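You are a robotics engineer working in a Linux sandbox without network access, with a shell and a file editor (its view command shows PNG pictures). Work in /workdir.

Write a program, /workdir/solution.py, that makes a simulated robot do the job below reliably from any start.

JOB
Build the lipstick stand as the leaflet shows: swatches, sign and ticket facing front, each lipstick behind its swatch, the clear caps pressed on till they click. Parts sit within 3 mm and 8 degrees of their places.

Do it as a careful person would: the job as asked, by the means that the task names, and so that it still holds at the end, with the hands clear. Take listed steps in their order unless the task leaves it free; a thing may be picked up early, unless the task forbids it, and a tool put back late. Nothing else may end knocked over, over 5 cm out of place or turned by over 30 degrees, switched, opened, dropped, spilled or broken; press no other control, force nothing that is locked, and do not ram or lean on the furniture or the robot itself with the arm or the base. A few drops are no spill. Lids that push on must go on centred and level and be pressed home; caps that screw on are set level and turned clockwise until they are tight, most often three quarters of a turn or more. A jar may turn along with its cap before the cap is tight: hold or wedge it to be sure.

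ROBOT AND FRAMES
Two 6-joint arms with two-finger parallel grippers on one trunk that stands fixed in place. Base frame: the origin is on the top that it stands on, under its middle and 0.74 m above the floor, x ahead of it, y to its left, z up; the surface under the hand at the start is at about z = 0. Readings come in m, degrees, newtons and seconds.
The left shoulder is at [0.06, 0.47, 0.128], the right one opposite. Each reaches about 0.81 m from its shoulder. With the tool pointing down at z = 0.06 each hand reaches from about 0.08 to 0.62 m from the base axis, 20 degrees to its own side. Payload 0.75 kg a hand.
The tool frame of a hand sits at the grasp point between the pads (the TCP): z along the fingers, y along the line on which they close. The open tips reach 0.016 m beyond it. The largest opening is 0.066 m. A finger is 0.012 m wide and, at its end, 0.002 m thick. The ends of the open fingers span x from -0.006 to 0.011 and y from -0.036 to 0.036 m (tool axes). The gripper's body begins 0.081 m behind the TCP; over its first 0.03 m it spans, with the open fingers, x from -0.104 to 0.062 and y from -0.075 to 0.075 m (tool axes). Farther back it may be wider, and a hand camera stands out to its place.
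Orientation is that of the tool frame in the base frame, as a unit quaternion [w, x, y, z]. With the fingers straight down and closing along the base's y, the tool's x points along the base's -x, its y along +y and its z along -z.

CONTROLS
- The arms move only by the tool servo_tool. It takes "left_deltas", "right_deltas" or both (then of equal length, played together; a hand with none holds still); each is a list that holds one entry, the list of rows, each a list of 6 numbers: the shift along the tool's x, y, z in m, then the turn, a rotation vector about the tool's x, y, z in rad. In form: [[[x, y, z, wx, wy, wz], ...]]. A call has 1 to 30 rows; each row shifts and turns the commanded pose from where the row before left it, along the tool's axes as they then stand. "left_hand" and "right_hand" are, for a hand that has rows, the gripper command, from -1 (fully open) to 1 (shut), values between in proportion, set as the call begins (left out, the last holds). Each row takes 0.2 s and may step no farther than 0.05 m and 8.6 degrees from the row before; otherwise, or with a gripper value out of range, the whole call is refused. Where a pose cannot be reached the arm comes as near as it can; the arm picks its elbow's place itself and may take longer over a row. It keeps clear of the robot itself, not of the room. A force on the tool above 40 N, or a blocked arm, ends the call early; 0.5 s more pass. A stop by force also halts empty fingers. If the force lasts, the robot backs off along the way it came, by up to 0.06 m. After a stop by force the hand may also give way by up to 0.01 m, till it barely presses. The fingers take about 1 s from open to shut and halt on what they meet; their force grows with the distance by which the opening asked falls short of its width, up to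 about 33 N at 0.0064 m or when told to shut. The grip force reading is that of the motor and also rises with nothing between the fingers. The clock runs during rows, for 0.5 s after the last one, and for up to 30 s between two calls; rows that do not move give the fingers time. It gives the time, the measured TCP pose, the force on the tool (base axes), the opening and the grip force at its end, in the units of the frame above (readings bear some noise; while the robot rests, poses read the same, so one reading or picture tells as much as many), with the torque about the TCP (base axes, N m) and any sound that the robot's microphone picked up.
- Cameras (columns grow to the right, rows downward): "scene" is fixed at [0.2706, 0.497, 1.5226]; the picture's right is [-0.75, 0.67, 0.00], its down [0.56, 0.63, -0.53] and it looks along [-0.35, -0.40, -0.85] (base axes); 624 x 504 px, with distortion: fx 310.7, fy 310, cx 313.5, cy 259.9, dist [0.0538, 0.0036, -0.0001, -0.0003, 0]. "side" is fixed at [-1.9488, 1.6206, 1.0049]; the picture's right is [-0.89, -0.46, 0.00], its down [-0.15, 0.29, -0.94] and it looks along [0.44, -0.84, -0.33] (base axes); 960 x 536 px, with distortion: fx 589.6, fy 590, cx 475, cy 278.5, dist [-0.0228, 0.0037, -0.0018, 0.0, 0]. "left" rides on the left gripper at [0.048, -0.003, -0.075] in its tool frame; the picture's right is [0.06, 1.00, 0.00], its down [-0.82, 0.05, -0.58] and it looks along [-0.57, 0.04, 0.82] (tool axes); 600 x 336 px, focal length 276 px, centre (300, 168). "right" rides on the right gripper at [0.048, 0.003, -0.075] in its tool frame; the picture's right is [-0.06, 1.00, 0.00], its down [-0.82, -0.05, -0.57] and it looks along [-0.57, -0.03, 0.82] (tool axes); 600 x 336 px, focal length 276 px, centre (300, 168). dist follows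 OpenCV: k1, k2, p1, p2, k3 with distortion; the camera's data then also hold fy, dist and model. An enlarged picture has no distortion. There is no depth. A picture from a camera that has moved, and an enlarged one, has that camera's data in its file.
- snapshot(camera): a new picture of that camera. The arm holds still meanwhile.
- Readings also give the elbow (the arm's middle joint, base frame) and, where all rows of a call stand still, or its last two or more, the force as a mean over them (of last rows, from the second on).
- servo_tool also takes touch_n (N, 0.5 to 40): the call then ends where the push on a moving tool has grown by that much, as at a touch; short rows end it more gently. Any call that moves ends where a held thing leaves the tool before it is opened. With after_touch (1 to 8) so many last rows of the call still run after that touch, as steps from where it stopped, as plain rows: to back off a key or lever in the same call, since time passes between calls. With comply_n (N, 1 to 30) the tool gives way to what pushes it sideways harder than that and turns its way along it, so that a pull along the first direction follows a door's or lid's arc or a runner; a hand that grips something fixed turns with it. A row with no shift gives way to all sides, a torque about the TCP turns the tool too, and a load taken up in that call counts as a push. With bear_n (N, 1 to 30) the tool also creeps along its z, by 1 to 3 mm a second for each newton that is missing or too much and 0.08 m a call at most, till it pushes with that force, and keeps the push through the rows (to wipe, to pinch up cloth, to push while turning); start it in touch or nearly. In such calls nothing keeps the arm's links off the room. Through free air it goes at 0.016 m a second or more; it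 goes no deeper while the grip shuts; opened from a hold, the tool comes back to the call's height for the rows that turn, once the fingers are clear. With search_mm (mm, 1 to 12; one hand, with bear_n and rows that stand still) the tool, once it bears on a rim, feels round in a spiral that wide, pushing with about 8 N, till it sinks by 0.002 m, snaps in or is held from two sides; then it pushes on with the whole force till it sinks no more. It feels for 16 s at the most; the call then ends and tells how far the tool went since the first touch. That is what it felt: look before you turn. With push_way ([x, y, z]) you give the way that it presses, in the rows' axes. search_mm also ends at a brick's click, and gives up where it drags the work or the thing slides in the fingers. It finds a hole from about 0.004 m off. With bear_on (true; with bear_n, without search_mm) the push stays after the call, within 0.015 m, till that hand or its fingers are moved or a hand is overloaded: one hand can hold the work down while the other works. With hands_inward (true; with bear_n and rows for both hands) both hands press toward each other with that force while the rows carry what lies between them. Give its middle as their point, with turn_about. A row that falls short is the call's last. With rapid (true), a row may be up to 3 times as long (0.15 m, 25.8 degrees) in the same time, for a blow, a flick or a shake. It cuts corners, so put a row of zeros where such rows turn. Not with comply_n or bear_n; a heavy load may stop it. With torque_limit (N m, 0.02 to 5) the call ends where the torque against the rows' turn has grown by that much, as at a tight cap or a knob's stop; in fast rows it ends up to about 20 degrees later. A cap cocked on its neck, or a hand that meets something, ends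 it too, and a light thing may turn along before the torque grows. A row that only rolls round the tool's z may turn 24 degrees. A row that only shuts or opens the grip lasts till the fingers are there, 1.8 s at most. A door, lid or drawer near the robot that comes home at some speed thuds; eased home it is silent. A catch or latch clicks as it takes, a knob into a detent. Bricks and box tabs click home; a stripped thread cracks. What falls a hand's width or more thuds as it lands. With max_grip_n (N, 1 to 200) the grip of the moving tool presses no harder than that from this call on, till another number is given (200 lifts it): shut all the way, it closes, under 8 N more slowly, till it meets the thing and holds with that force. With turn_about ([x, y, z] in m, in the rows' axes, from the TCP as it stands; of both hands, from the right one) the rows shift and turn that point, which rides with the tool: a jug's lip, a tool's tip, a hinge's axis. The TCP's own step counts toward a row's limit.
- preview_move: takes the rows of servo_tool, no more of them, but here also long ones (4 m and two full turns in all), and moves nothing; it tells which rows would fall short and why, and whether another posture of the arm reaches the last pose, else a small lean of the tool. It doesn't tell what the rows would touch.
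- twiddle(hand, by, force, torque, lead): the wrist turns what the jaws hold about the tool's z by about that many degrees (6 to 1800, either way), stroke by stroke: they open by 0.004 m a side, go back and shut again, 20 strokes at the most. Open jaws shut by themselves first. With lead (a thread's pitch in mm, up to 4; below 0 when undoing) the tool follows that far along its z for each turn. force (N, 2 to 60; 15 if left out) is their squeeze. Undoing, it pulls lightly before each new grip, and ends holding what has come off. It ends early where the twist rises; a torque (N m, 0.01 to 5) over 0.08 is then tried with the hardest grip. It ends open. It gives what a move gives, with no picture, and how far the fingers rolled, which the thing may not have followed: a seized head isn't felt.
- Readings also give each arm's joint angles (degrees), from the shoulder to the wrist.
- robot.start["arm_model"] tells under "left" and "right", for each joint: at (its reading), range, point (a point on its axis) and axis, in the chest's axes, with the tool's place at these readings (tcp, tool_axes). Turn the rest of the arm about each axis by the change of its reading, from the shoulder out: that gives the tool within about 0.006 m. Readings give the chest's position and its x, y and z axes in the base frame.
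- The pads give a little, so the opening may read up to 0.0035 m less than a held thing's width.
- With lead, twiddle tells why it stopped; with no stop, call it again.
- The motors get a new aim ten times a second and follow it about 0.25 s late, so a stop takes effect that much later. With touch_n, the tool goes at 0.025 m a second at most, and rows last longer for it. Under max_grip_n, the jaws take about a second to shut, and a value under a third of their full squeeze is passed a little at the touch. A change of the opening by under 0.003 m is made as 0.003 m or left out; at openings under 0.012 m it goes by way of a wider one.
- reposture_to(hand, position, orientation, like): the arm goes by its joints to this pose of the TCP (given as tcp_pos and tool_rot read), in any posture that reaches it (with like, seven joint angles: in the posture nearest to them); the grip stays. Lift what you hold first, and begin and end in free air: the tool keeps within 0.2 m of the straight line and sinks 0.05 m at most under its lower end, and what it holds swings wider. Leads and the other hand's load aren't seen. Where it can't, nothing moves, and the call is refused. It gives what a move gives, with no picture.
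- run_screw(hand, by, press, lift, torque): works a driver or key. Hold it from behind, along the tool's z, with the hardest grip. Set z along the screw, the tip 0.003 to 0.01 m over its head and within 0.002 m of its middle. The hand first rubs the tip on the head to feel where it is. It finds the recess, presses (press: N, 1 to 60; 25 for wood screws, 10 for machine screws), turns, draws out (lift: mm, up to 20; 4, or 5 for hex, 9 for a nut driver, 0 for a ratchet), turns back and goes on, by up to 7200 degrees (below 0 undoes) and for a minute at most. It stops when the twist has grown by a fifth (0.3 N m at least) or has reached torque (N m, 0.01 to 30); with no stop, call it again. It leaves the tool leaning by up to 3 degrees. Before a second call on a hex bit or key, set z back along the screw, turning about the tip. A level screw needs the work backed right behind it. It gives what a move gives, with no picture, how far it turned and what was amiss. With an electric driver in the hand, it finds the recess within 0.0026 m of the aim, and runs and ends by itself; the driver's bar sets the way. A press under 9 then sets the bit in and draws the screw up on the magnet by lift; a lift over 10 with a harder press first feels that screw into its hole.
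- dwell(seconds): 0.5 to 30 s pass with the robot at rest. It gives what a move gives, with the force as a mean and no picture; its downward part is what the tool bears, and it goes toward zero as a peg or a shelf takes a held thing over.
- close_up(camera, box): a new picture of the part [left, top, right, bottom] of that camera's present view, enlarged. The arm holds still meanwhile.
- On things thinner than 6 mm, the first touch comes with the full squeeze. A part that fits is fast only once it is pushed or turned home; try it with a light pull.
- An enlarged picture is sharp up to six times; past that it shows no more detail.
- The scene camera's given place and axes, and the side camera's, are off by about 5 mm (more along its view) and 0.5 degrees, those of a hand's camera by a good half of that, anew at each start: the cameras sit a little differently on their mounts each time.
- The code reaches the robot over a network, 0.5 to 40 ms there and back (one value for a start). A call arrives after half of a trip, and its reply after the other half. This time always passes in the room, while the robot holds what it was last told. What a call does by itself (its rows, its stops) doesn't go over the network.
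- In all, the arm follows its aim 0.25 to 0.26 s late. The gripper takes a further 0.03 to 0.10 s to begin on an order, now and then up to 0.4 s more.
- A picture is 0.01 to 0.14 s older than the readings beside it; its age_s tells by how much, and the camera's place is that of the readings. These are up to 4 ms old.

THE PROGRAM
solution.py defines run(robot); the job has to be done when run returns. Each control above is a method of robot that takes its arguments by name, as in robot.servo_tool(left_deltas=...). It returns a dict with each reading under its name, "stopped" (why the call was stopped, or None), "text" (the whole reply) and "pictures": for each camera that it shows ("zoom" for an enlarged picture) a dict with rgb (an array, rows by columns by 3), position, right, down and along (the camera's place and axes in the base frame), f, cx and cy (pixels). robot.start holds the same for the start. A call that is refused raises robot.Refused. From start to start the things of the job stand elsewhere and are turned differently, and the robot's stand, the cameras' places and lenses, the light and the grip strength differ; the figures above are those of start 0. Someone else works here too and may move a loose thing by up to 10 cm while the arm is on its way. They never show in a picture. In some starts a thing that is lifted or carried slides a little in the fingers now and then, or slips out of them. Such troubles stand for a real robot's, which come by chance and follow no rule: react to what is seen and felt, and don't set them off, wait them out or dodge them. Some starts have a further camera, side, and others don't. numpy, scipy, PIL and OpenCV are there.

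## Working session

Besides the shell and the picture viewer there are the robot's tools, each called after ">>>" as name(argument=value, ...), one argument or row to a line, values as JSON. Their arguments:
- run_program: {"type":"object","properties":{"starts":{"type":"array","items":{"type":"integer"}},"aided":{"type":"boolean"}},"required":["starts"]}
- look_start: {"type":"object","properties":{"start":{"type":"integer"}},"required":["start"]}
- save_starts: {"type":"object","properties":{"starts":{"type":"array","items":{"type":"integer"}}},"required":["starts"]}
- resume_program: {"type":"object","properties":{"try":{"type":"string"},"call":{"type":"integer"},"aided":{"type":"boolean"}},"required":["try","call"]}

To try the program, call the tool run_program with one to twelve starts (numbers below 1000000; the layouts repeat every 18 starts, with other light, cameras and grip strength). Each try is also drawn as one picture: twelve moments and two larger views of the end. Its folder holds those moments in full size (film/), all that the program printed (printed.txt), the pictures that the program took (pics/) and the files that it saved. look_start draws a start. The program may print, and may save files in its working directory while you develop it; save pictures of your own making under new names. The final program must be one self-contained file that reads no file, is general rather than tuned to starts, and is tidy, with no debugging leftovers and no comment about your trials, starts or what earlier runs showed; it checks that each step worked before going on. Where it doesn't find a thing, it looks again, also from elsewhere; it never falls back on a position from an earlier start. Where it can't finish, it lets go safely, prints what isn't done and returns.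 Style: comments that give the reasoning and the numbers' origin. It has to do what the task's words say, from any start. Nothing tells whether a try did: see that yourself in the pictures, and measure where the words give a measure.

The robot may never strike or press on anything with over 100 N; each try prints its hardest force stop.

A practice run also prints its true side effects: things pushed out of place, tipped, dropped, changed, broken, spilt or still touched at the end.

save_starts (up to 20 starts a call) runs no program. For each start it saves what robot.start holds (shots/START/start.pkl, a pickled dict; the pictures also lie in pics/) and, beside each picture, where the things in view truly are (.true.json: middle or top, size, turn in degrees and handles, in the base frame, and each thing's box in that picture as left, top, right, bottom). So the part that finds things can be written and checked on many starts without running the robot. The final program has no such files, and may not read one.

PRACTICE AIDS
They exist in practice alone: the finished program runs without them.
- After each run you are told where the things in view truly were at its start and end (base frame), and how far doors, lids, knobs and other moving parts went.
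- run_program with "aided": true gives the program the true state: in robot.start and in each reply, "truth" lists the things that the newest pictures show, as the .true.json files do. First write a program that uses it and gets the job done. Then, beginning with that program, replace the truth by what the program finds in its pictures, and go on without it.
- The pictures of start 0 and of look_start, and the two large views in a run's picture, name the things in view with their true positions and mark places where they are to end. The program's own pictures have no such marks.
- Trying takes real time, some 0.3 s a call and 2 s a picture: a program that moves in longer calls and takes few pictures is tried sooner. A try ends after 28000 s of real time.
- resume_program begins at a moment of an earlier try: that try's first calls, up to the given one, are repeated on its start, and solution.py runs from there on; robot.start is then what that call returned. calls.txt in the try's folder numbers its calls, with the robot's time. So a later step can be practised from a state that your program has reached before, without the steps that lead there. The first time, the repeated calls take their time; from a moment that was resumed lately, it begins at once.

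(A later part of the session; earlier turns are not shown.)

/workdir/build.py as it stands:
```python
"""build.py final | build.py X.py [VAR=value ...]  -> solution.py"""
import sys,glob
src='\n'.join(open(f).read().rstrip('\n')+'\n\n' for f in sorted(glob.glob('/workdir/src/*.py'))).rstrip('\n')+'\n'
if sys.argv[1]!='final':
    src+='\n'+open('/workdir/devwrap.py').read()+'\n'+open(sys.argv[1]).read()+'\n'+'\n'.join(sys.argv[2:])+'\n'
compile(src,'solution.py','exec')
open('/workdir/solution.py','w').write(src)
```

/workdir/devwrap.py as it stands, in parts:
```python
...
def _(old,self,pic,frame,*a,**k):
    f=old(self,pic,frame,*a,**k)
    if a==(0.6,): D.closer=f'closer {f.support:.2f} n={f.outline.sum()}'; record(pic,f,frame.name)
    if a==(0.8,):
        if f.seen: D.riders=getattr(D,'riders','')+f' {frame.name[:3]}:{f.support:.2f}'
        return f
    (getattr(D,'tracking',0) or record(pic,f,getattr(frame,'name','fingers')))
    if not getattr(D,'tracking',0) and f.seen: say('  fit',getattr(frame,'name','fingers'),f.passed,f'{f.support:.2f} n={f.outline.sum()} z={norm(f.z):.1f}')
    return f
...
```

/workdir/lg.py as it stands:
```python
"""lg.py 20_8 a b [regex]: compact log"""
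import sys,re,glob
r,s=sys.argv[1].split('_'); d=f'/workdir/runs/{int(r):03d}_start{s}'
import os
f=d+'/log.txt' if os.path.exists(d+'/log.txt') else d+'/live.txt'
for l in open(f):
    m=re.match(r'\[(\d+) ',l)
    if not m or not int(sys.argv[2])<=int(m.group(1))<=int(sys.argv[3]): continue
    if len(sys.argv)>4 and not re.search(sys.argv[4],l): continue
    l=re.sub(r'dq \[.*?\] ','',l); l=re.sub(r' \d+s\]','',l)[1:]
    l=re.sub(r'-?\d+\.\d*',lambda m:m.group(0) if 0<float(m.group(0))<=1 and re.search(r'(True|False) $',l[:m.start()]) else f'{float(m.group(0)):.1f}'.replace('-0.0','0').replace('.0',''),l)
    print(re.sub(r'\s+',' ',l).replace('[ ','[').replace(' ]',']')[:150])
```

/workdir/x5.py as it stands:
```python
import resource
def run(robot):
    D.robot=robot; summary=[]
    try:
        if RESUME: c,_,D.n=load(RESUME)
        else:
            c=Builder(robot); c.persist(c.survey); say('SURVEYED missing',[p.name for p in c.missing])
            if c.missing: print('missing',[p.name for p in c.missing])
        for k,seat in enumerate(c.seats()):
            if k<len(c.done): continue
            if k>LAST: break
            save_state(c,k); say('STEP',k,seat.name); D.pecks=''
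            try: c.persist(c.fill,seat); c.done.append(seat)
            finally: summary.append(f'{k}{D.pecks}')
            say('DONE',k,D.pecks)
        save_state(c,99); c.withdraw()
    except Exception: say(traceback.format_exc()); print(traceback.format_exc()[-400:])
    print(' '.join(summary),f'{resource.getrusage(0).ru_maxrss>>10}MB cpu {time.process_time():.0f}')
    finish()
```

```bash
cd /workdir && python lg.py 38_147 581 600 | cut -c1-170 | head -24
```

```text
582 TROUBLE cap of the front middle lipstick x 
583 grip right 38.6 -> 38.6 0.1 
584 TEXT right hand out of reach, approached as far as the arm can: row 1 (row 1: the arm would meet the robot's body; short by 0 m and 1 degrees) 
585 retreat right 1 mm [-2.8 -4.2 -1.3] F [-0.2, 0.9, -4.8] w=38.6 
586 choose cap [155.6 -385.8 10.5] right toolz [0.8 0 -0.6] toolx [-0.6 0 -0.8] w=21 spin -90 t=0.9 
587 grip right 39 -> 38.6 0.1 
589 follow_chain right 21 mm [-1.5 -4 3.7] F [0.7, 0.8, 3.1] w=38.6 
590 track right f=701 cap True 0.93 n=148 z=1.5 [0.2 -0.7 0.3 -0.7 -0.3 0] 
591 slide right 4 mm [0.9 0.9 -0.7] F [1.4, 0.8, 3.5] w=38.6 
591 settle right 0 calls [0.9 1 -0.7 1 1 -0.7] 
592 track right f=582 cap True 0.77 n=146 z=1 [0 0 -0.3 -0.1 0.1 0] 
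593 slide right 5 mm [0.1 1.2 -0.1] F [1.4, 0.7, 3.6] w=38.6 
595 settle right 2 calls [-0.5 0.6 0.1 -0.4 0.6 0.1] 
596 grip right 0 -> 19.4 30.1 
597 slide right 8 mm [-1.7 -0.2 -1.6] F [0, 0, -4] w=19.4 
599 follow_chain right 28 mm [2.8 -0.8 -0.8] F [-2.9, -7.1, -0.1] w=19.4 
600 slide right 2 mm [-0.8 0.7 -1.7] F [0.4, 2.2, 3.2] w=19.4 
```

```bash
cd /workdir && python build.py x5.py SAVE_PICS=True && cp -r src old/src_ctx10b
```

```text
(no output)
```

>>> run_program(
  starts=[58,59,60,61,62,63,64,65,66,183],
  aided=true,
)

```text
start 58: the program ran to its end; ended at 1525 s after 928 calls; force stops 0; side effects: none; picture: runs/039_start58/film.png
truly, at the start (base frame, m): lipstick stand plinth middle [0.273, 0.035, 0.011], turned -73.0 degrees; stepped side panel middle [0.341, 0.26, 0.066], turned -90.0 degrees; stepped side panel middle [0.341, 0.2, 0.066], turned -90.0 degrees; pale swatch bar middle [0.352, -0.23, 0.008], turned -101.0 degrees; dark swatch bar middle [0.448, -0.235, 0.008], turned -95.0 degrees; header sign middle [0.453, 0.28, 0.047], turned -90.0 degrees; price ticket middle [0.336, 0.34, 0.028], turned -90.0 degrees; white swab cup middle [0.167, 0.222, 0.021], turned -78.0 degrees; grey swab cup middle [0.224, 0.304, 0.021], turned -123.0 degrees; beige lipstick middle [0.158, -0.252, 0.034], turned -90.0 degrees; pink lipstick middle [0.277, -0.13, 0.034], turned -110.0 degrees; orange lipstick middle [0.151, -0.32, 0.034], turned -107.0 degrees; red lipstick middle [0.149, -0.177, 0.034], turned -104.0 degrees; purple lipstick middle [0.159, -0.376, 0.034], turned -82.0 degrees; brown lipstick middle [0.269, -0.243, 0.034], turned -73.0 degrees; lipstick cap middle [0.278, -0.195, 0.022], turned -80.0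 degrees
truly, at the end (base frame, m): lipstick stand plinth middle [0.273, 0.036, 0.011], turned -73.0 degrees; stepped side panel middle [0.272, 0.125, 0.07], turned -73.0 degrees; stepped side panel middle [0.323, -0.037, 0.07], turned -73.0 degrees; pale swatch bar middle [0.265, 0.034, 0.046], turned -73.0 degrees; dark swatch bar middle [0.305, 0.047, 0.086], turned -73.0 degrees; header sign middle [0.337, 0.055, 0.145], turned -73.0 degrees; price ticket middle [0.21, 0.016, 0.032], turned -73.0 degrees; white swab cup middle [0.196, 0.09, 0.035], turned 59.0 degrees; grey swab cup middle [0.24, -0.053, 0.035], turned 0.0 degrees; beige lipstick middle [0.251, 0.079, 0.076], turned 152.0 degrees; pink lipstick middle [0.265, 0.034, 0.076], turned 148.0 degrees; orange lipstick middle [0.279, -0.01, 0.076], turned 105.0 degrees; red lipstick middle [0.292, 0.092, 0.116], turned 136.0 degrees; purple lipstick middle [0.305, 0.047, 0.116], turned 98.0 degrees; brown lipstick middle [0.32, 0.003, 0.116], turned -157.0 degrees; lipstick cap middle [0.292, 0.092, 0.136], turned 5.0 degrees
0+H 1+H 2+H 3+H 4++-+H 5--+H 6x+H 7+H 8+H 9+H 10+H 11++H(20) 12++H(16) 13+-+H(12) 14++H(20) 15++H(16) 16++H(12) 17+H 18+H 19+H 371MB cpu 280
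calls 928 pics 165 2545s

start 59: the program ran to its end; ended at 1377 s after 867 calls; force stops 0; side effects: none; picture: runs/039_start59/film.png
truly, at the start (base frame, m): lipstick stand plinth middle [0.264, -0.046, 0.011], turned -95.0 degrees; stepped side panel middle [0.341, 0.21, 0.066], turned -90.0 degrees; stepped side panel middle [0.341, 0.15, 0.066], turned -90.0 degrees; pale swatch bar middle [0.352, -0.334, 0.008], turned -78.0 degrees; dark swatch bar middle [0.45, -0.271, 0.008], turned -89.0 degrees; header sign middle [0.453, 0.23, 0.047], turned -90.0 degrees; price ticket middle [0.336, 0.29, 0.028], turned -90.0 degrees; white swab cup middle [0.131, 0.057, 0.021], turned -107.0 degrees; grey swab cup middle [0.099, 0.15, 0.021], turned -97.0 degrees; beige lipstick middle [0.155, -0.34, 0.034], turned -93.0 degrees; pink lipstick middle [0.398, -0.061, 0.034], turned -123.0 degrees; orange lipstick middle [0.265, -0.445, 0.034], turned -70.0 degrees; red lipstick middle [0.393, -0.179, 0.034], turned -62.0 degrees; purple lipstick middle [0.281, -0.402, 0.034], turned -84.0 degrees; brown lipstick middle [0.262, -0.295, 0.034], turned -115.0 degrees; lipstick cap middle [0.269, -0.225, 0.022], turned -52.0 degrees
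truly, at the end (base frame, m): lipstick stand plinth middle [0.264, -0.046, 0.011], turned -95.0 degrees; stepped side panel middle [0.282, -0.132, 0.07], turned -95.0 degrees; stepped side panel middle [0.296, 0.037, 0.07], turned -95.0 degrees; pale swatch bar middle [0.256, -0.044, 0.046], turned -95.0 degrees; dark swatch bar middle [0.297, -0.047, 0.086], turned -95.0 degrees; header sign middle [0.331, -0.052, 0.145], turned -95.0 degrees; price ticket middle [0.198, -0.04, 0.032], turned -95.0 degrees; white swab cup middle [0.213, 0.034, 0.035], turned 24.0 degrees; grey swab cup middle [0.2, -0.116, 0.035], turned 34.0 degrees; beige lipstick middle [0.26, 0.002, 0.076], turned 98.0 degrees; pink lipstick middle [0.256, -0.044, 0.076], turned 126.0 degrees; orange lipstick middle [0.251, -0.091, 0.076], turned 164.0 degrees; red lipstick middle [0.3, -0.001, 0.116], turned -167.0 degrees; purple lipstick middle [0.296, -0.048, 0.116], turned 17.0 degrees; brown lipstick middle [0.293, -0.095, 0.116], turned 134.0 degrees; lipstick cap middle [0.3, -0.001, 0.136], turned 167.0 degrees
0+H 1+H 2+H 3+H 4+++H 5+H 6+H 7+H 8+H 9+H 10+H 11+--+H(24) 12++H(16) 13+---h++H(20) 14++H(20) 15++H(16) 16++H(16) 17+H 18+H 19+H 306MB cpu 129
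calls 867 pics 149 2125s

start 60: the program ran to its end; ended at 1306 s after 795 calls; force stops 0; side effects: none; picture: runs/039_start60/film.png
truly, at the start (base frame, m): lipstick stand plinth middle [0.255, -0.038, 0.011], turned -84.0 degrees; stepped side panel middle [0.341, 0.21, 0.066], turned -90.0 degrees; stepped side panel middle [0.341, 0.15, 0.066], turned -90.0 degrees; pale swatch bar middle [0.356, -0.359, 0.008], turned -99.0 degrees; dark swatch bar middle [0.433, -0.32, 0.008], turned -93.0 degrees; header sign middle [0.453, 0.23, 0.047], turned -90.0 degrees; price ticket middle [0.336, 0.29, 0.028], turned -90.0 degrees; white swab cup middle [0.241, 0.155, 0.021], turned -62.0 degrees; grey swab cup middle [0.223, 0.236, 0.021], turned -81.0 degrees; beige lipstick middle [0.371, -0.214, 0.034], turned -124.0 degrees; pink lipstick middle [0.277, -0.201, 0.034], turned -89.0 degrees; orange lipstick middle [0.291, -0.441, 0.034], turned -94.0 degrees; red lipstick middle [0.328, -0.2, 0.034], turned -78.0 degrees; purple lipstick middle [0.156, -0.368, 0.034], turned -63.0 degrees; brown lipstick middle [0.272, -0.333, 0.034], turned -116.0 degrees; lipstick cap middle [0.29, -0.397, 0.022], turned -84.0 degrees
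truly, at the end (base frame, m): lipstick stand plinth middle [0.255, -0.037, 0.011], turned -85.0 degrees; stepped side panel middle [0.272, 0.05, 0.07], turned -85.0 degrees; stepped side panel middle [0.288, -0.119, 0.07], turned -85.0 degrees; pale swatch bar middle [0.247, -0.037, 0.046], turned -85.0 degrees; dark swatch bar middle [0.288, -0.033, 0.086], turned -85.0 degrees; header sign middle [0.322, -0.032, 0.145], turned -85.0 degrees; price ticket middle [0.188, -0.043, 0.032], turned -85.0 degrees; white swab cup middle [0.19, 0.031, 0.035], turned -87.0 degrees; grey swab cup middle [0.204, -0.117, 0.035], turned -135.0 degrees; beige lipstick middle [0.243, 0.01, 0.076], turned 136.0 degrees; pink lipstick middle [0.246, -0.037, 0.076], turned 143.0 degrees; red lipstick middle [0.284, 0.013, 0.116], turned 153.0 degrees; purple lipstick middle [0.289, -0.033, 0.116], turned 50.0 degrees; brown lipstick middle [0.293, -0.079, 0.116], turned -18.0 degrees; lipstick cap middle [0.284, 0.013, 0.136], turned -53.0 degrees; lipstick cap middle [0.243, 0.01, 0.096], turned -154.0 degrees
0+H 1+H 2+H 3+H 4+++H 5+H 6+H 7+H 8+H 9+H 10--+H 11+-+H(12) 12++H(12) 13++H(16) 14+-+H(12) 15++H(12) 16++H(8) 17+H 18+H 19+H 304MB cpu 127
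calls 795 pics 148 2041s

start 61: the program ran to its end; ended at 1597 s after 1039 calls; force stops 0; side effects: none; picture: runs/039_start61/film.png
truly, at the start (base frame, m): lipstick stand plinth middle [0.25, -0.037, 0.011], turned -81.0 degrees; stepped side panel middle [0.341, 0.21, 0.066], turned -90.0 degrees; stepped side panel middle [0.341, 0.15, 0.066], turned -90.0 degrees; pale swatch bar middle [0.332, -0.278, 0.008], turned -82.0 degrees; dark swatch bar middle [0.417, -0.279, 0.008], turned -97.0 degrees; header sign middle [0.453, 0.23, 0.047], turned -90.0 degrees; price ticket middle [0.336, 0.29, 0.028], turned -90.0 degrees; white swab cup middle [0.105, 0.127, 0.021], turned -124.0 degrees; grey swab cup middle [0.168, 0.22, 0.021], turned -99.0 degrees; beige lipstick middle [0.253, -0.336, 0.034], turned -81.0 degrees; pink lipstick middle [0.255, -0.191, 0.034], turned -77.0 degrees; orange lipstick middle [0.338, -0.44, 0.034], turned -111.0 degrees; red lipstick middle [0.251, -0.247, 0.034], turned -78.0 degrees; purple lipstick middle [0.171, -0.366, 0.034], turned -77.0 degrees; brown lipstick middle [0.271, -0.294, 0.034], turned -90.0 degrees; sponge applicator middle [0.266, 0.448, 0.013], turned -90.0 degrees
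truly, at the end (base frame, m): lipstick stand plinth middle [0.25, -0.036, 0.011], turned -81.0 degrees; stepped side panel middle [0.262, 0.051, 0.07], turned -81.0 degrees; stepped side panel middle [0.287, -0.117, 0.07], turned -81.0 degrees; pale swatch bar middle [0.242, -0.038, 0.046], turned -81.0 degrees; dark swatch bar middle [0.283, -0.032, 0.086], turned -81.0 degrees; header sign middle [0.316, -0.027, 0.145], turned -81.0 degrees; price ticket middle [0.184, -0.046, 0.032], turned -82.0 degrees; white swab cup middle [0.182, 0.029, 0.035], turned 139.0 degrees; grey swab cup middle [0.203, -0.118, 0.035], turned 45.0 degrees; beige lipstick middle [0.235, 0.008, 0.076], turned 154.0 degrees; pink lipstick middle [0.242, -0.038, 0.076], turned 144.0 degrees; orange lipstick middle [0.249, -0.085, 0.076], turned -25.0 degrees; red lipstick middle [0.276, 0.014, 0.116], turned 2.0 degrees; purple lipstick middle [0.283, -0.033, 0.116], turned 113.0 degrees; brown lipstick middle [0.29, -0.079, 0.116], turned -5.0 degrees; lipstick cap middle [0.235, 0.008, 0.096], turned 148.0 degrees
0+H 1+H 2+H 3-+H 4+--+---h+++h+-+--+h+++H 5+H 6x+H 7+H 8+H 9+H 10-+H 11+--+H(16) 12++H(8) 13++H(12) 14++H(16) 15++H(12) 16++H(16) 17+H 18+H 19+H 320MB cpu 150
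calls 1039 pics 168 2744s

start 62: the program ran to its end; ended at 1414 s after 863 calls; force stops 0; side effects: none; picture: runs/039_start62/film.png
truly, at the start (base frame, m): lipstick stand plinth middle [0.262, 0.023, 0.011], turned -61.0 degrees; stepped side panel middle [0.341, 0.26, 0.066], turned -90.0 degrees; stepped side panel middle [0.341, 0.2, 0.066], turned -90.0 degrees; pale swatch bar middle [0.327, -0.259, 0.008], turned -88.0 degrees; dark swatch bar middle [0.409, -0.234, 0.008], turned -97.0 degrees; header sign middle [0.453, 0.28, 0.047], turned -90.0 degrees; price ticket middle [0.336, 0.34, 0.028], turned -90.0 degrees; white swab cup middle [0.208, 0.228, 0.021], turned -93.0 degrees; grey swab cup middle [0.14, 0.221, 0.021], turned -119.0 degrees; beige lipstick middle [0.159, -0.282, 0.034], turned -108.0 degrees; pink lipstick middle [0.259, -0.146, 0.034], turned -88.0 degrees; orange lipstick middle [0.157, -0.362, 0.034], turned -72.0 degrees; red lipstick middle [0.272, -0.193, 0.034], turned -97.0 degrees; purple lipstick middle [0.259, -0.284, 0.034], turned -75.0 degrees; brown lipstick middle [0.154, -0.211, 0.034], turned -123.0 degrees; lipstick stand leaflet middle [0.58, -0.318, 0.133], turned -89.0 degrees
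truly, at the end (base frame, m): lipstick stand plinth middle [0.262, 0.023, 0.011], turned -61.0 degrees; stepped side panel middle [0.242, 0.11, 0.07], turned -61.0 degrees; stepped side panel middle [0.325, -0.038, 0.07], turned -61.0 degrees; pale swatch bar middle [0.255, 0.02, 0.046], turned -61.0 degrees; dark swatch bar middle [0.291, 0.041, 0.086], turned -61.0 degrees; header sign middle [0.321, 0.056, 0.145], turned -61.0 degrees; price ticket middle [0.204, -0.009, 0.032], turned -61.0 degrees; white swab cup middle [0.174, 0.06, 0.035], turned 70.0 degrees; grey swab cup middle [0.247, -0.07, 0.035], turned 44.0 degrees; beige lipstick middle [0.232, 0.061, 0.076], turned 131.0 degrees; pink lipstick middle [0.255, 0.02, 0.076], turned -14.0 degrees; orange lipstick middle [0.278, -0.021, 0.076], turned 3.0 degrees; red lipstick middle [0.268, 0.082, 0.116], turned -142.0 degrees; purple lipstick middle [0.291, 0.041, 0.116], turned 28.0 degrees; brown lipstick middle [0.313, 0.0, 0.116], turned -44.0 degrees; lipstick cap middle [0.291, 0.041, 0.136], turned -9.0 degrees
Setback at the pale bar: the right arm was stopped in row 9 (right hand): the held thing left the tool; the commanded pose is now the measured one.
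0+H 1+H 2!+H 3+H 4+++H 5+H 6+H 7+H 8+H 9+H 10x-+H 11++H(16) 12++H(16) 13+---h+-+H(20) 14++H(20) 15++H(16) 16++H(16) 17-+H 18+H 19+H 318MB cpu 120
calls 863 pics 160 2193s

start 63: the program ran to its end; ended at 1316 s after 855 calls; force stops 0; side effects: none; picture: runs/039_start63/film.png
truly, at the start (base frame, m): lipstick stand plinth middle [0.327, -0.046, 0.011], turned -90.0 degrees; stepped side panel middle [0.341, 0.21, 0.066], turned -90.0 degrees; stepped side panel middle [0.341, 0.15, 0.066], turned -90.0 degrees; pale swatch bar middle [0.33, -0.353, 0.008], turned -96.0 degrees; dark swatch bar middle [0.42, -0.344, 0.008], turned -89.0 degrees; header sign middle [0.453, 0.23, 0.047], turned -90.0 degrees; price ticket middle [0.336, 0.29, 0.028], turned -90.0 degrees; white swab cup middle [0.182, 0.099, 0.021], turned -86.0 degrees; grey swab cup middle [0.093, 0.115, 0.021], turned -113.0 degrees; beige lipstick middle [0.165, -0.248, 0.034], turned -66.0 degrees; pink lipstick middle [0.192, -0.053, 0.034], turned -90.0 degrees; orange lipstick middle [0.296, -0.49, 0.034], turned -93.0 degrees; red lipstick middle [0.306, -0.184, 0.034], turned -92.0 degrees; purple lipstick middle [0.259, -0.402, 0.034], turned -101.0 degrees; brown lipstick middle [0.249, -0.188, 0.034], turned -99.0 degrees; lipstick cap middle [0.261, -0.254, 0.022], turned -104.0 degrees
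truly, at the end (base frame, m): lipstick stand plinth middle [0.327, -0.045, 0.011], turned -90.0 degrees; stepped side panel middle [0.352, -0.131, 0.07], turned -90.0 degrees; stepped side panel middle [0.353, 0.039, 0.07], turned -90.0 degrees; pale swatch bar middle [0.319, -0.046, 0.046], turned -90.0 degrees; dark swatch bar middle [0.361, -0.045, 0.086], turned -90.0 degrees; header sign middle [0.394, -0.046, 0.145], turned -90.0 degrees; price ticket middle [0.261, -0.045, 0.032], turned -90.0 degrees; white swab cup middle [0.27, 0.029, 0.035], turned -117.0 degrees; grey swab cup middle [0.268, -0.119, 0.035], turned 172.0 degrees; beige lipstick middle [0.319, 0.001, 0.076], turned 143.0 degrees; pink lipstick middle [0.319, -0.047, 0.076], turned -31.0 degrees; orange lipstick middle [0.319, -0.093, 0.076], turned -3.0 degrees; red lipstick middle [0.361, 0.001, 0.116], turned -166.0 degrees; purple lipstick middle [0.361, -0.046, 0.116], turned 18.0 degrees; brown lipstick middle [0.361, -0.093, 0.116], turned 172.0 degrees; lipstick cap middle [0.361, -0.046, 0.136], turned 149.0 degrees
0-+H 1+H 2-+h+H 3+H 4+-+-+H 5+H 6+H 7+H 8+H 9+H 10+H 11++H(20) 12++H(20) 13++H(12) 14+-+H(12) 15++H(20) 16++H(12) 17+H 18+H 19+H 310MB cpu 111
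calls 855 pics 154 2013s

start 64: the program ran to its end; ended at 1236 s after 801 calls; force stops 0; side effects: none; picture: runs/039_start64/film.png
truly, at the start (base frame, m): lipstick stand plinth middle [0.286, -0.02, 0.011], turned -76.0 degrees; stepped side panel middle [0.341, 0.21, 0.066], turned -90.0 degrees; stepped side panel middle [0.341, 0.15, 0.066], turned -90.0 degrees; pale swatch bar middle [0.344, -0.302, 0.008], turned -86.0 degrees; dark swatch bar middle [0.43, -0.325, 0.008], turned -80.0 degrees; header sign middle [0.453, 0.23, 0.047], turned -90.0 degrees; price ticket middle [0.336, 0.29, 0.028], turned -90.0 degrees; white swab cup middle [0.107, 0.019, 0.021], turned -98.0 degrees; grey swab cup middle [0.163, 0.194, 0.021], turned -53.0 degrees; beige lipstick middle [0.17, -0.23, 0.034], turned -111.0 degrees; pink lipstick middle [0.278, -0.176, 0.034], turned -78.0 degrees; orange lipstick middle [0.294, -0.471, 0.034], turned -57.0 degrees; red lipstick middle [0.271, -0.229, 0.034], turned -73.0 degrees; purple lipstick middle [0.252, -0.332, 0.034], turned -99.0 degrees; brown lipstick middle [0.255, -0.289, 0.034], turned -95.0 degrees; lipstick cap middle [0.134, -0.145, 0.022], turned -99.0 degrees
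truly, at the end (base frame, m): lipstick stand plinth middle [0.286, -0.02, 0.011], turned -76.0 degrees; stepped side panel middle [0.29, 0.069, 0.07], turned -76.0 degrees; stepped side panel middle [0.33, -0.096, 0.07], turned -76.0 degrees; pale swatch bar middle [0.278, -0.021, 0.046], turned -76.0 degrees; dark swatch bar middle [0.318, -0.012, 0.086], turned -76.0 degrees; header sign middle [0.351, -0.003, 0.145], turned -76.0 degrees; price ticket middle [0.222, -0.036, 0.032], turned -76.0 degrees; white swab cup middle [0.212, 0.039, 0.035], turned 52.0 degrees; grey swab cup middle [0.247, -0.107, 0.035], turned 85.0 degrees; beige lipstick middle [0.267, 0.025, 0.076], turned -51.0 degrees; pink lipstick middle [0.278, -0.021, 0.076], turned -19.0 degrees; orange lipstick middle [0.289, -0.066, 0.076], turned 47.0 degrees; red lipstick middle [0.307, 0.034, 0.116], turned -164.0 degrees; purple lipstick middle [0.318, -0.012, 0.116], turned 20.0 degrees; brown lipstick middle [0.33, -0.057, 0.116], turned 144.0 degrees; lipstick cap middle [0.307, 0.034, 0.136], turned 141.0 degrees
0+H 1+H 2+H 3+H 4+++H 5+H 6+H 7+H 8--+H 9+H 10+H 11++H(12) 12++H(16) 13++H(12) 14+-+H(12) 15++H(16) 16++H(12) 17+H 18+H 19+H 307MB cpu 116
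calls 801 pics 149 1910s

start 65: the program ran to its end; ended at 1458 s after 952 calls; force stops 0; side effects: none; picture: runs/039_start65/film.png
truly, at the start (base frame, m): lipstick stand plinth middle [0.305, -0.012, 0.011], turned -95.0 degrees; stepped side panel middle [0.341, 0.21, 0.066], turned -90.0 degrees; stepped side panel middle [0.341, 0.15, 0.066], turned -90.0 degrees; pale swatch bar middle [0.339, -0.345, 0.008], turned -104.0 degrees; dark swatch bar middle [0.429, -0.364, 0.008], turned -94.0 degrees; header sign middle [0.453, 0.23, 0.047], turned -90.0 degrees; price ticket middle [0.336, 0.29, 0.028], turned -90.0 degrees; white swab cup middle [0.138, 0.133, 0.021], turned -85.0 degrees; grey swab cup middle [0.133, 0.239, 0.021], turned -101.0 degrees; beige lipstick middle [0.143, -0.265, 0.034], turned -67.0 degrees; pink lipstick middle [0.333, -0.208, 0.034], turned -99.0 degrees; orange lipstick middle [0.252, -0.443, 0.034], turned -99.0 degrees; red lipstick middle [0.275, -0.194, 0.034], turned -118.0 degrees; purple lipstick middle [0.169, -0.376, 0.034], turned -72.0 degrees; brown lipstick middle [0.27, -0.293, 0.034], turned -92.0 degrees; lipstick cap middle [0.183, -0.16, 0.022], turned -113.0 degrees
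truly, at the end (base frame, m): lipstick stand plinth middle [0.305, -0.012, 0.011], turned -95.0 degrees; stepped side panel middle [0.323, -0.099, 0.07], turned -95.0 degrees; stepped side panel middle [0.338, 0.07, 0.07], turned -95.0 degrees; pale swatch bar middle [0.297, -0.012, 0.046], turned -95.0 degrees; dark swatch bar middle [0.339, -0.015, 0.086], turned -95.0 degrees; header sign middle [0.372, -0.019, 0.145], turned -95.0 degrees; price ticket middle [0.239, -0.006, 0.032], turned -95.0 degrees; white swab cup middle [0.254, 0.067, 0.035], turned 49.0 degrees; grey swab cup middle [0.24, -0.081, 0.035], turned 28.0 degrees; beige lipstick middle [0.302, 0.035, 0.076], turned 152.0 degrees; pink lipstick middle [0.297, -0.012, 0.076], turned 154.0 degrees; orange lipstick middle [0.293, -0.059, 0.076], turned 138.0 degrees; red lipstick middle [0.343, 0.032, 0.116], turned -50.0 degrees; purple lipstick middle [0.339, -0.016, 0.116], turned 41.0 degrees; brown lipstick middle [0.334, -0.063, 0.116], turned 142.0 degrees; lipstick cap middle [0.343, 0.032, 0.136], turned -90.0 degrees
0+H 1+H 2+H 3+H 4++-+H 5+H 6+H 7-+H 8+H 9+H 10+H 11++H(16) 12+---h++H(16) 13++H(20) 14++H(20) 15+-+H(12) 16++H(12) 17-+H 18+H 19+H 302MB cpu 116
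calls 952 pics 151 2267s

start 66: the program ran to its end; ended at 1317 s after 798 calls; force stops 0; side effects: none; picture: runs/039_start66/film.png
truly, at the start (base frame, m): lipstick stand plinth middle [0.291, -0.026, 0.011], turned -106.0 degrees; stepped side panel middle [0.341, 0.21, 0.066], turned -90.0 degrees; stepped side panel middle [0.341, 0.15, 0.066], turned -90.0 degrees; pale swatch bar middle [0.351, -0.336, 0.008], turned -104.0 degrees; dark swatch bar middle [0.44, -0.311, 0.008], turned -87.0 degrees; header sign middle [0.453, 0.23, 0.047], turned -90.0 degrees; price ticket middle [0.336, 0.29, 0.028], turned -90.0 degrees; white swab cup middle [0.103, 0.08, 0.021], turned -62.0 degrees; grey swab cup middle [0.226, 0.145, 0.021], turned -75.0 degrees; beige lipstick middle [0.279, -0.344, 0.034], turned -81.0 degrees; pink lipstick middle [0.331, -0.19, 0.034], turned -68.0 degrees; orange lipstick middle [0.28, -0.497, 0.034], turned -101.0 degrees; red lipstick middle [0.277, -0.217, 0.034], turned -99.0 degrees; purple lipstick middle [0.269, -0.419, 0.034], turned -105.0 degrees; brown lipstick middle [0.168, -0.245, 0.034], turned -76.0 degrees; lipstick cap middle [0.148, -0.205, 0.022], turned -88.0 degrees
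truly, at the end (base frame, m): lipstick stand plinth middle [0.29, -0.026, 0.011], turned -106.0 degrees; stepped side panel middle [0.292, -0.115, 0.07], turned -106.0 degrees; stepped side panel middle [0.338, 0.049, 0.07], turned -106.0 degrees; pale swatch bar middle [0.283, -0.024, 0.046], turned -106.0 degrees; dark swatch bar middle [0.323, -0.035, 0.086], turned -106.0 degrees; header sign middle [0.355, -0.045, 0.145], turned -106.0 degrees; price ticket middle [0.227, -0.008, 0.032], turned -106.0 degrees; white swab cup middle [0.256, 0.062, 0.035], turned 118.0 degrees; grey swab cup middle [0.214, -0.083, 0.035], turned -136.0 degrees; beige lipstick middle [0.296, 0.022, 0.076], turned -23.0 degrees; pink lipstick middle [0.283, -0.024, 0.076], turned -173.0 degrees; orange lipstick middle [0.27, -0.068, 0.076], turned -10.0 degrees; red lipstick middle [0.336, 0.01, 0.116], turned -54.0 degrees; purple lipstick middle [0.324, -0.035, 0.116], turned 160.0 degrees; brown lipstick middle [0.311, -0.08, 0.116], turned -32.0 degrees; lipstick cap middle [0.324, -0.035, 0.136], turned -60.0 degrees
0+H 1+H 2+H 3+H 4++--+H 5+H 6+H 7+H 8-+H 9+H 10+H 11++H(16) 12++H(16) 13++H(12) 14++H(12) 15++H(12) 16+-+H(16) 17+H 18+H 19+H 313MB cpu 128
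calls 798 pics 149 2081s

start 183: the program ran to its end; ended at 1382 s after 845 calls; force stops 0; side effects: none; picture: runs/039_start183/film.png
truly, at the start (base frame, m): lipstick stand plinth middle [0.312, 0.002, 0.011], turned -93.0 degrees; stepped side panel middle [0.341, 0.26, 0.066], turned -90.0 degrees; stepped side panel middle [0.341, 0.2, 0.066], turned -90.0 degrees; pale swatch bar middle [0.331, -0.303, 0.008], turned -96.0 degrees; dark swatch bar middle [0.42, -0.267, 0.008], turned -104.0 degrees; header sign middle [0.453, 0.28, 0.047], turned -90.0 degrees; price ticket middle [0.336, 0.34, 0.028], turned -90.0 degrees; white swab cup middle [0.102, 0.098, 0.021], turned -81.0 degrees; grey swab cup middle [0.187, 0.217, 0.021], turned -96.0 degrees; beige lipstick middle [0.156, -0.282, 0.034], turned -55.0 degrees; pink lipstick middle [0.178, -0.1, 0.034], turned -101.0 degrees; orange lipstick middle [0.208, -0.442, 0.034], turned -109.0 degrees; red lipstick middle [0.279, -0.167, 0.034], turned -125.0 degrees; purple lipstick middle [0.253, -0.284, 0.034], turned -87.0 degrees; brown lipstick middle [0.17, -0.194, 0.034], turned -97.0 degrees; lipstick cap middle [0.342, -0.167, 0.022], turned -126.0 degrees
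truly, at the end (base frame, m): lipstick stand plinth middle [0.312, 0.002, 0.011], turned -93.0 degrees; stepped side panel middle [0.342, 0.086, 0.07], turned -93.0 degrees; stepped side panel middle [0.333, -0.084, 0.07], turned -93.0 degrees; pale swatch bar middle [0.304, 0.003, 0.046], turned -93.0 degrees; dark swatch bar middle [0.346, 0.001, 0.086], turned -93.0 degrees; header sign middle [0.379, -0.001, 0.145], turned -93.0 degrees; price ticket middle [0.247, 0.005, 0.032], turned -93.0 degrees; white swab cup middle [0.258, 0.081, 0.035], turned 66.0 degrees; grey swab cup middle [0.251, -0.069, 0.035], turned 15.0 degrees; beige lipstick middle [0.307, 0.05, 0.076], turned -179.0 degrees; pink lipstick middle [0.304, 0.004, 0.076], turned -45.0 degrees; orange lipstick middle [0.301, -0.044, 0.076], turned 97.0 degrees; red lipstick middle [0.348, 0.048, 0.116], turned 156.0 degrees; purple lipstick middle [0.345, 0.001, 0.116], turned 164.0 degrees; brown lipstick middle [0.343, -0.045, 0.116], turned 112.0 degrees; lipstick cap middle [0.348, 0.048, 0.136], turned 149.0 degrees
[72] LYING cap [ 189.38 -355.44]
[482] ENDS [-0.81 -0.58  0.01] [ 0.81  0.59 -0.01] 9 10
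0+H 1+H 2+H 3+H 4++---h+++H 5+H 6+H 7+H 8+H 9+H 10xx+H 11+--+H(16) 12++H(16) 13++H(20) 14++H(12) 15++H(16) 16+--+H(16) 17+H 18+H 19+H 313MB cpu 143
calls 845 pics 153 2276s
```

```bash
cd /workdir; n=$(grep -m1 "STEP 2 " runs/039_start62/log.txt | cut -d' ' -f1 | tr -d '['); python lg.py 39_62 $n $((n+50)) | grep -v -E "best_views|  fit|fit " | cut -c1-150 | head -40; grep -h "try_at .* True" runs/039_*/log.txt | grep -v closer | grep -E "\[0\.[5-7]" | wc -l;  grep -h "try_at .* True.*closer" runs/039_*/log.txt | wc -l; grep "try_at .* False.*closer" runs/039_*/log.txt | sed 's/runs.0//; s/.log.txt//' | cut -c1-150;  grep -h SURVEYED runs/039_*/log.txt | tr '\n' ' '
```

```text
138 track left f=490 plinth True 0.86 n=167 z=0.1 [0 0 0 0 0 0] 
138 track left f=490 panel True 0.93 n=208 z=0.4 [-0.1 0.2 0.3 0.1 -0.2 0] 
138 seat error panel 0.6 0.3 0.4 
138 DONE 1 +H 
138 STEP 2 pale bar 
139 follow_chain right 21 mm [-0.1 -1.4 0] F [0.2, 0.7, 3.5] w=66.1 
140 track right f=276 bar True 0.92 n=416 z=1.2 [-0.6 -0.3 0.3 0 0.1 0] 
140 read bar [-0.6 -1.5 -1.5 -1.3 -1.6 -1.1 -1.4 -1.6 -1.7] -97->-97 
141 follow_chain right 7 mm [0.9 0.6 0.3] F [3.7, 6.1, -1.2] w=66.1 
142 track right f=276 bar True 0.91 n=259 z=1.2 [-0.3 -0.4 -0.1 0 0 0.1] 
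142 read bar [-0.5 -0.7 -0.8 -0.5 -1.1 -0.9 -0.4 -1 -1.5] -88->-88 
143 choose bar [333.2 -261.8 -0.1] right toolz [0 0 -1] toolx [1 0 0] w=38 spin 0 t=1.2 
144 grip right 56 -> 56 0 
145 follow_chain right 18 mm [0.4 0.5 -0.3] F [1.6, 0.5, 3.1] w=56 
146 track right f=358 bar True 0.94 n=171 z=0.3 [0 -0.1 -0.1 0 0 0] 
147 slide right 4 mm [0.2 0.4 0.5] F [0.7, 1.8, 2.7] w=56 
147 settle right 0 calls [0.2 0.5 0.5 0.2 0.3 0.5] 
148 track right f=276 bar True 0.94 n=173 z=0.6 [-0.1 0 0.1 0 0 0] 
149 slide right 5 mm [0.1 0 0.5] F [0.4, 0, 3.8] w=56 
149 settle right 0 calls [0.1 0.1 0.5 0.1 0 0.5] 
150 grip right 0 -> 37.4 33.2 
151 STOP stopped in row 9 (right hand): the held thing left the tool; the commanded pose is now the measured one 
151 TROUBLE pale bar the right arm was stopped in row 9 (right hand): the held thing left the tool; the commanded pose is now the measured one 
153 grip right 48.4 -> 48.3 0.1 
154 slide right 7 mm [2 1.5 4.8] F [-0.3, 0.1, -5.6] w=48.3 
154 seat error bar 293.6 1.9 0.1 
154 strike_off bar [333.7 -263.4 39.6] 
155 grip right 66 -> 66.1 0.1 
157 follow_chain right 7 mm [-1.3 -0.7 -3.3] F [5, 3.9, 0.6] w=66.1 
159 follow_chain right 18 mm [-0.7 -0.5 -2.5] F [-6.2, -5.1, -1.3] w=66.1 
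161 follow_chain right 14 mm [-1 0.5 -0.2] F [2, 8.1, 1] w=66.1 
163 follow_chain right 26 mm [0.9 -0.1 0] F [-6.2, -0.1, -3.5] w=66.1 
165 follow_chain right 9 mm [-0.5 0.2 1.1] F [-6.2, -2.7, -1.3] w=66.1 
167 follow_chain right 10 mm [-0.7 -2.2 -0.5] F [-6.6, -6.1, -2.2] w=66.1 
170 follow_chain right 21 mm [1.9 0.2 -0.5] F [6.7, -0.2, 3.7] w=66.1 
171 grip left 66 -> 65.8 0 
173 follow_chain left 20 mm [0 -0.1 -0.7] F [4.8, -1.2, 1.1] w=65.8 
173 try_at bar True [320.6 -262.8] -92 lean 0 [0.9] 6 
174 follow_chain right 27 mm [0.1 -0.3 1.5] F [-0.2, 0.3, 4.2] w=66.1 
175 track right f=276 bar True 0.84 n=315 z=0.9 [-0.5 -0.2 0.1 0 0.1 0] 
60
0
[72 238s] SURVEYED missing [] [125 419s] SURVEYED missing [] [73 231s] SURVEYED missing [] [74 222s] SURVEYED missing [] [84 237s] SURVEYED missing [] [72 224s] SURVEYED missing [] [76 227s] SURVEYED missing [] [76 222s] SURVEYED missing [] [75 224s] SURVEYED missing [] [73 222s] SURVEYED missing [] 
```

```bash
cd /workdir && sed -i 's/if a==(0.6,): D.closer/if a in((0.58,),(0.64,)): D.closer/' devwrap.py && python lg.py 39_59 50 126 'try_at' | awk '/True/ || /\[0\.[6-9]/' | cut -c1-110 | head -50
```

```text
54 try_at bar True [354.1 -329.2] -77 lean 0 [0.9] 8 
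54 try_at bar True [451.3 -267.9] -88 lean 0 [1] 8 
56 try_at sign True [455.1 234.6] -90 lean 0 [0.8 0.8 0.8 0.8] 7 
56 try_at panel True [344 153.5] -90 lean 0 [0.9] 8 
56 try_at panel True [344.4 212.7] -88 lean 0 [0.9] 7 
56 try_at ticket True [338.8 294] -89 lean 0 [0.8 0.8 1] 4 
59 try_at cup True [101.4 153.8] 1 lean 0 [0.8 0.8 0.8 0.9] 9 
59 try_at cup True [133.8 60.5] 0 lean 0 [0.9] 6 
59 try_at lipstick True [401.6 -57.5] 0 lean 0 [1] 8 
59 try_at lipstick True [264.3 -292] 1 lean 0 [1] 8 
59 try_at lipstick True [157 -337.5] -1 lean 0 [0.9] 8 
59 try_at lipstick True [284.3 -399.2] -1 lean 0 [0.9] 8 
59 try_at lipstick True [396.6 -175.6] -0 lean 0 [1] 7 
59 try_at lipstick True [267.9 -442.1] 1 lean 0 [1] 5 
61 try_at cap True [207.3 -380.7] -2 lean 0 [0.8 0.8 0.8 0.7] 9 
64 try_at cap True [115.2 -151.4] -2 lean 0 [0.8 0.8 0.8 0.8] 8 
66 try_at cap True [86.3 -234] -1 lean 0 [0.8 0.8 0.8 0.8] 6 
69 try_at cap True [263 -343.3] 0 lean 0 [0.8 0.8 0.8 0.8] 9 
71 try_at cap True [271.6 -221.9] -0 lean 0 [0.8 0.8 0.8 0.8] 8 
73 try_at cap True [323.1 -496.5] 0 lean 0 [0.8 0.8 0.8] 6 
```

```bash
cd /workdir && python lg.py 39_59 0 126 | grep -v -E "follow_chain|grip" | awk '{print $1,$2,$3,$4,$5}' | awk '{k=$1" "$2" "$3" "$4; c[k]++; if(c[k]==1)o[++n]=k} END{for(i=1;i<=n;i++)printf "%s x%d; ",o[i],c[o[i]]}' | cut -c1-3000; echo; python lg.py 39_59 70 126 'try_at' | head -30 | cut -c1-100
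```

```text
5 fit fingers True x1; 7 fit fingers True x1; 10 fit fingers True x1; 12 fit fingers True x1; 19 try_at plinth True x1; 26 fit plinth True x3; 28 fit plinth True x1; 31 fit plinth True x1; 34 fit plinth True x1; 37 fit plinth True x1; 42 fit plinth True x1; 45 fit plinth True x1; 51 fit plinth True x1; 54 fit plinth True x7; 54 try_at bar True x2; 54 best_views 90 doubt x1; 56 try_at sign True x1; 56 try_at panel True x2; 56 try_at ticket True x1; 56 best_views 150 doubt x1; 59 try_at cup True x2; 59 try_at lipstick True x6; 59 best_views 47 doubt x1; 61 try_at cap True x1; 61 best_views 113 doubt x1; 64 try_at cap True x1; 64 best_views 64 doubt x1; 66 try_at cap True x1; 66 best_views 87 doubt x1; 69 try_at cap True x1; 69 best_views 149 doubt x1; 71 try_at cap True x1; 71 best_views 57 doubt x1; 73 try_at cap True x1; 73 SURVEYED missing [] x1; 73 STEP 0 right x1; 73 read panel [] x2; 74 choose panel [343.4 x1; 78 track left f=805 x1; 79 slide left 4 x1; 79 settle left 0 x1; 80 track left f=771 x1; 81 slide left 5 x1; 82 settle left 1 x1; 84 slide left 7 x1; 86 slide left 2 x1; 87 track left f=276 x2; 87 best_views 139 doubt x1; 90 track right f=703 x2; 91 slide left 2 x1; 103 settle left 12 x1; 104 peck left 3 x1; 104 PECK True  x1; 105 slide left 5 x1; 106 press 3 mm x1; 107 track left f=759 x2; 107 seat error panel x1; 107 HOME True  x1; 110 slide left 6 x1; 111 track left f=509 x2; 111 seat error panel x1; 111 DONE 0 +H x1; 111 STEP 1 left x1; 112 choose panel [343.6 x1; 116 track left f=873 x1; 117 slide left 4 x1; 117 settle left 0 x1; 118 track left f=729 x1; 119 slide left 5 x1; 123 settle left 4 x1; 125 slide left 8 x1; 

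71 try_at cap True [271.6 -221.9] -0 lean 0 [0.8 0.8 0.8 0.8] 8 
73 try_at cap True [323.1 -496.5] 0 lean 0 [0.8 0.8 0.8] 6 
```

```bash
cd /workdir && python lg.py 39_58 0 126 'try_at' | awk '/True/ || /\[0\.[6-9]/' | cut -c1-110 | head -50
```

```text
20 try_at plinth True [285.4 45.1] -73 lean 0 [0.9] 3 
59 try_at bar True [351.6 -230.8] -101 lean 0 [0.9] 8 
59 try_at bar True [447.1 -235.1] -96 lean 0 [1] 8 
59 try_at sign True [455.8 278.6] -90 lean 0 [0.9] 6 
59 try_at panel True [343 199.3] -89 lean 0 [0.9] 7 
61 try_at ticket True [338.3 340] -91 lean 0 [1] 5 
61 try_at cup True [225.7 304.9] -1 lean 0 [0.9] 5 
61 try_at cup True [169.2 222.5] 1 lean 0 [0.8 0.8 0.8 0.8] 7 
61 try_at lipstick True [149.1 -319.2] -0 lean 0 [1] 8 
61 try_at lipstick True [148.6 -175.7] 1 lean 0 [1] 8 
61 try_at lipstick True [276.8 -130.1] -1 lean 0 [1] 8 
61 try_at lipstick True [157.3 -252.1] -0 lean 0 [1] 8 
61 try_at lipstick True [268.5 -243] -0 lean 0 [1] 8 
61 try_at lipstick True [157.4 -376.4] 0 lean 0 [0.9] 8 
63 try_at cap True [273.2 -419.5] -0 lean 0 [0.8 0.7 0.8 0.8] 9 
66 try_at cap True [247.5 -290] 0 lean 0 [0.8 0.7 0.7 0.8] 9 
68 try_at cap True [192.2 -176.9] 0 lean 0 [0.8 0.8 0.8 0.7] 9 
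71 try_at cap True [102.4 -138.7] 0 lean 0 [0.8 0.8 0.8 0.8] 9 
74 try_at cap True [225.2 -231.6] 1 lean 0 [0.8 0.8 0.8 0.8] 9 
77 try_at cap True [277.4 -194.7] -1 lean 0 [0.7 0.7 0.8 0.8] 9 
125 try_at panel True [342.5 259.1] -90 lean 0 [0.9] 8 
```

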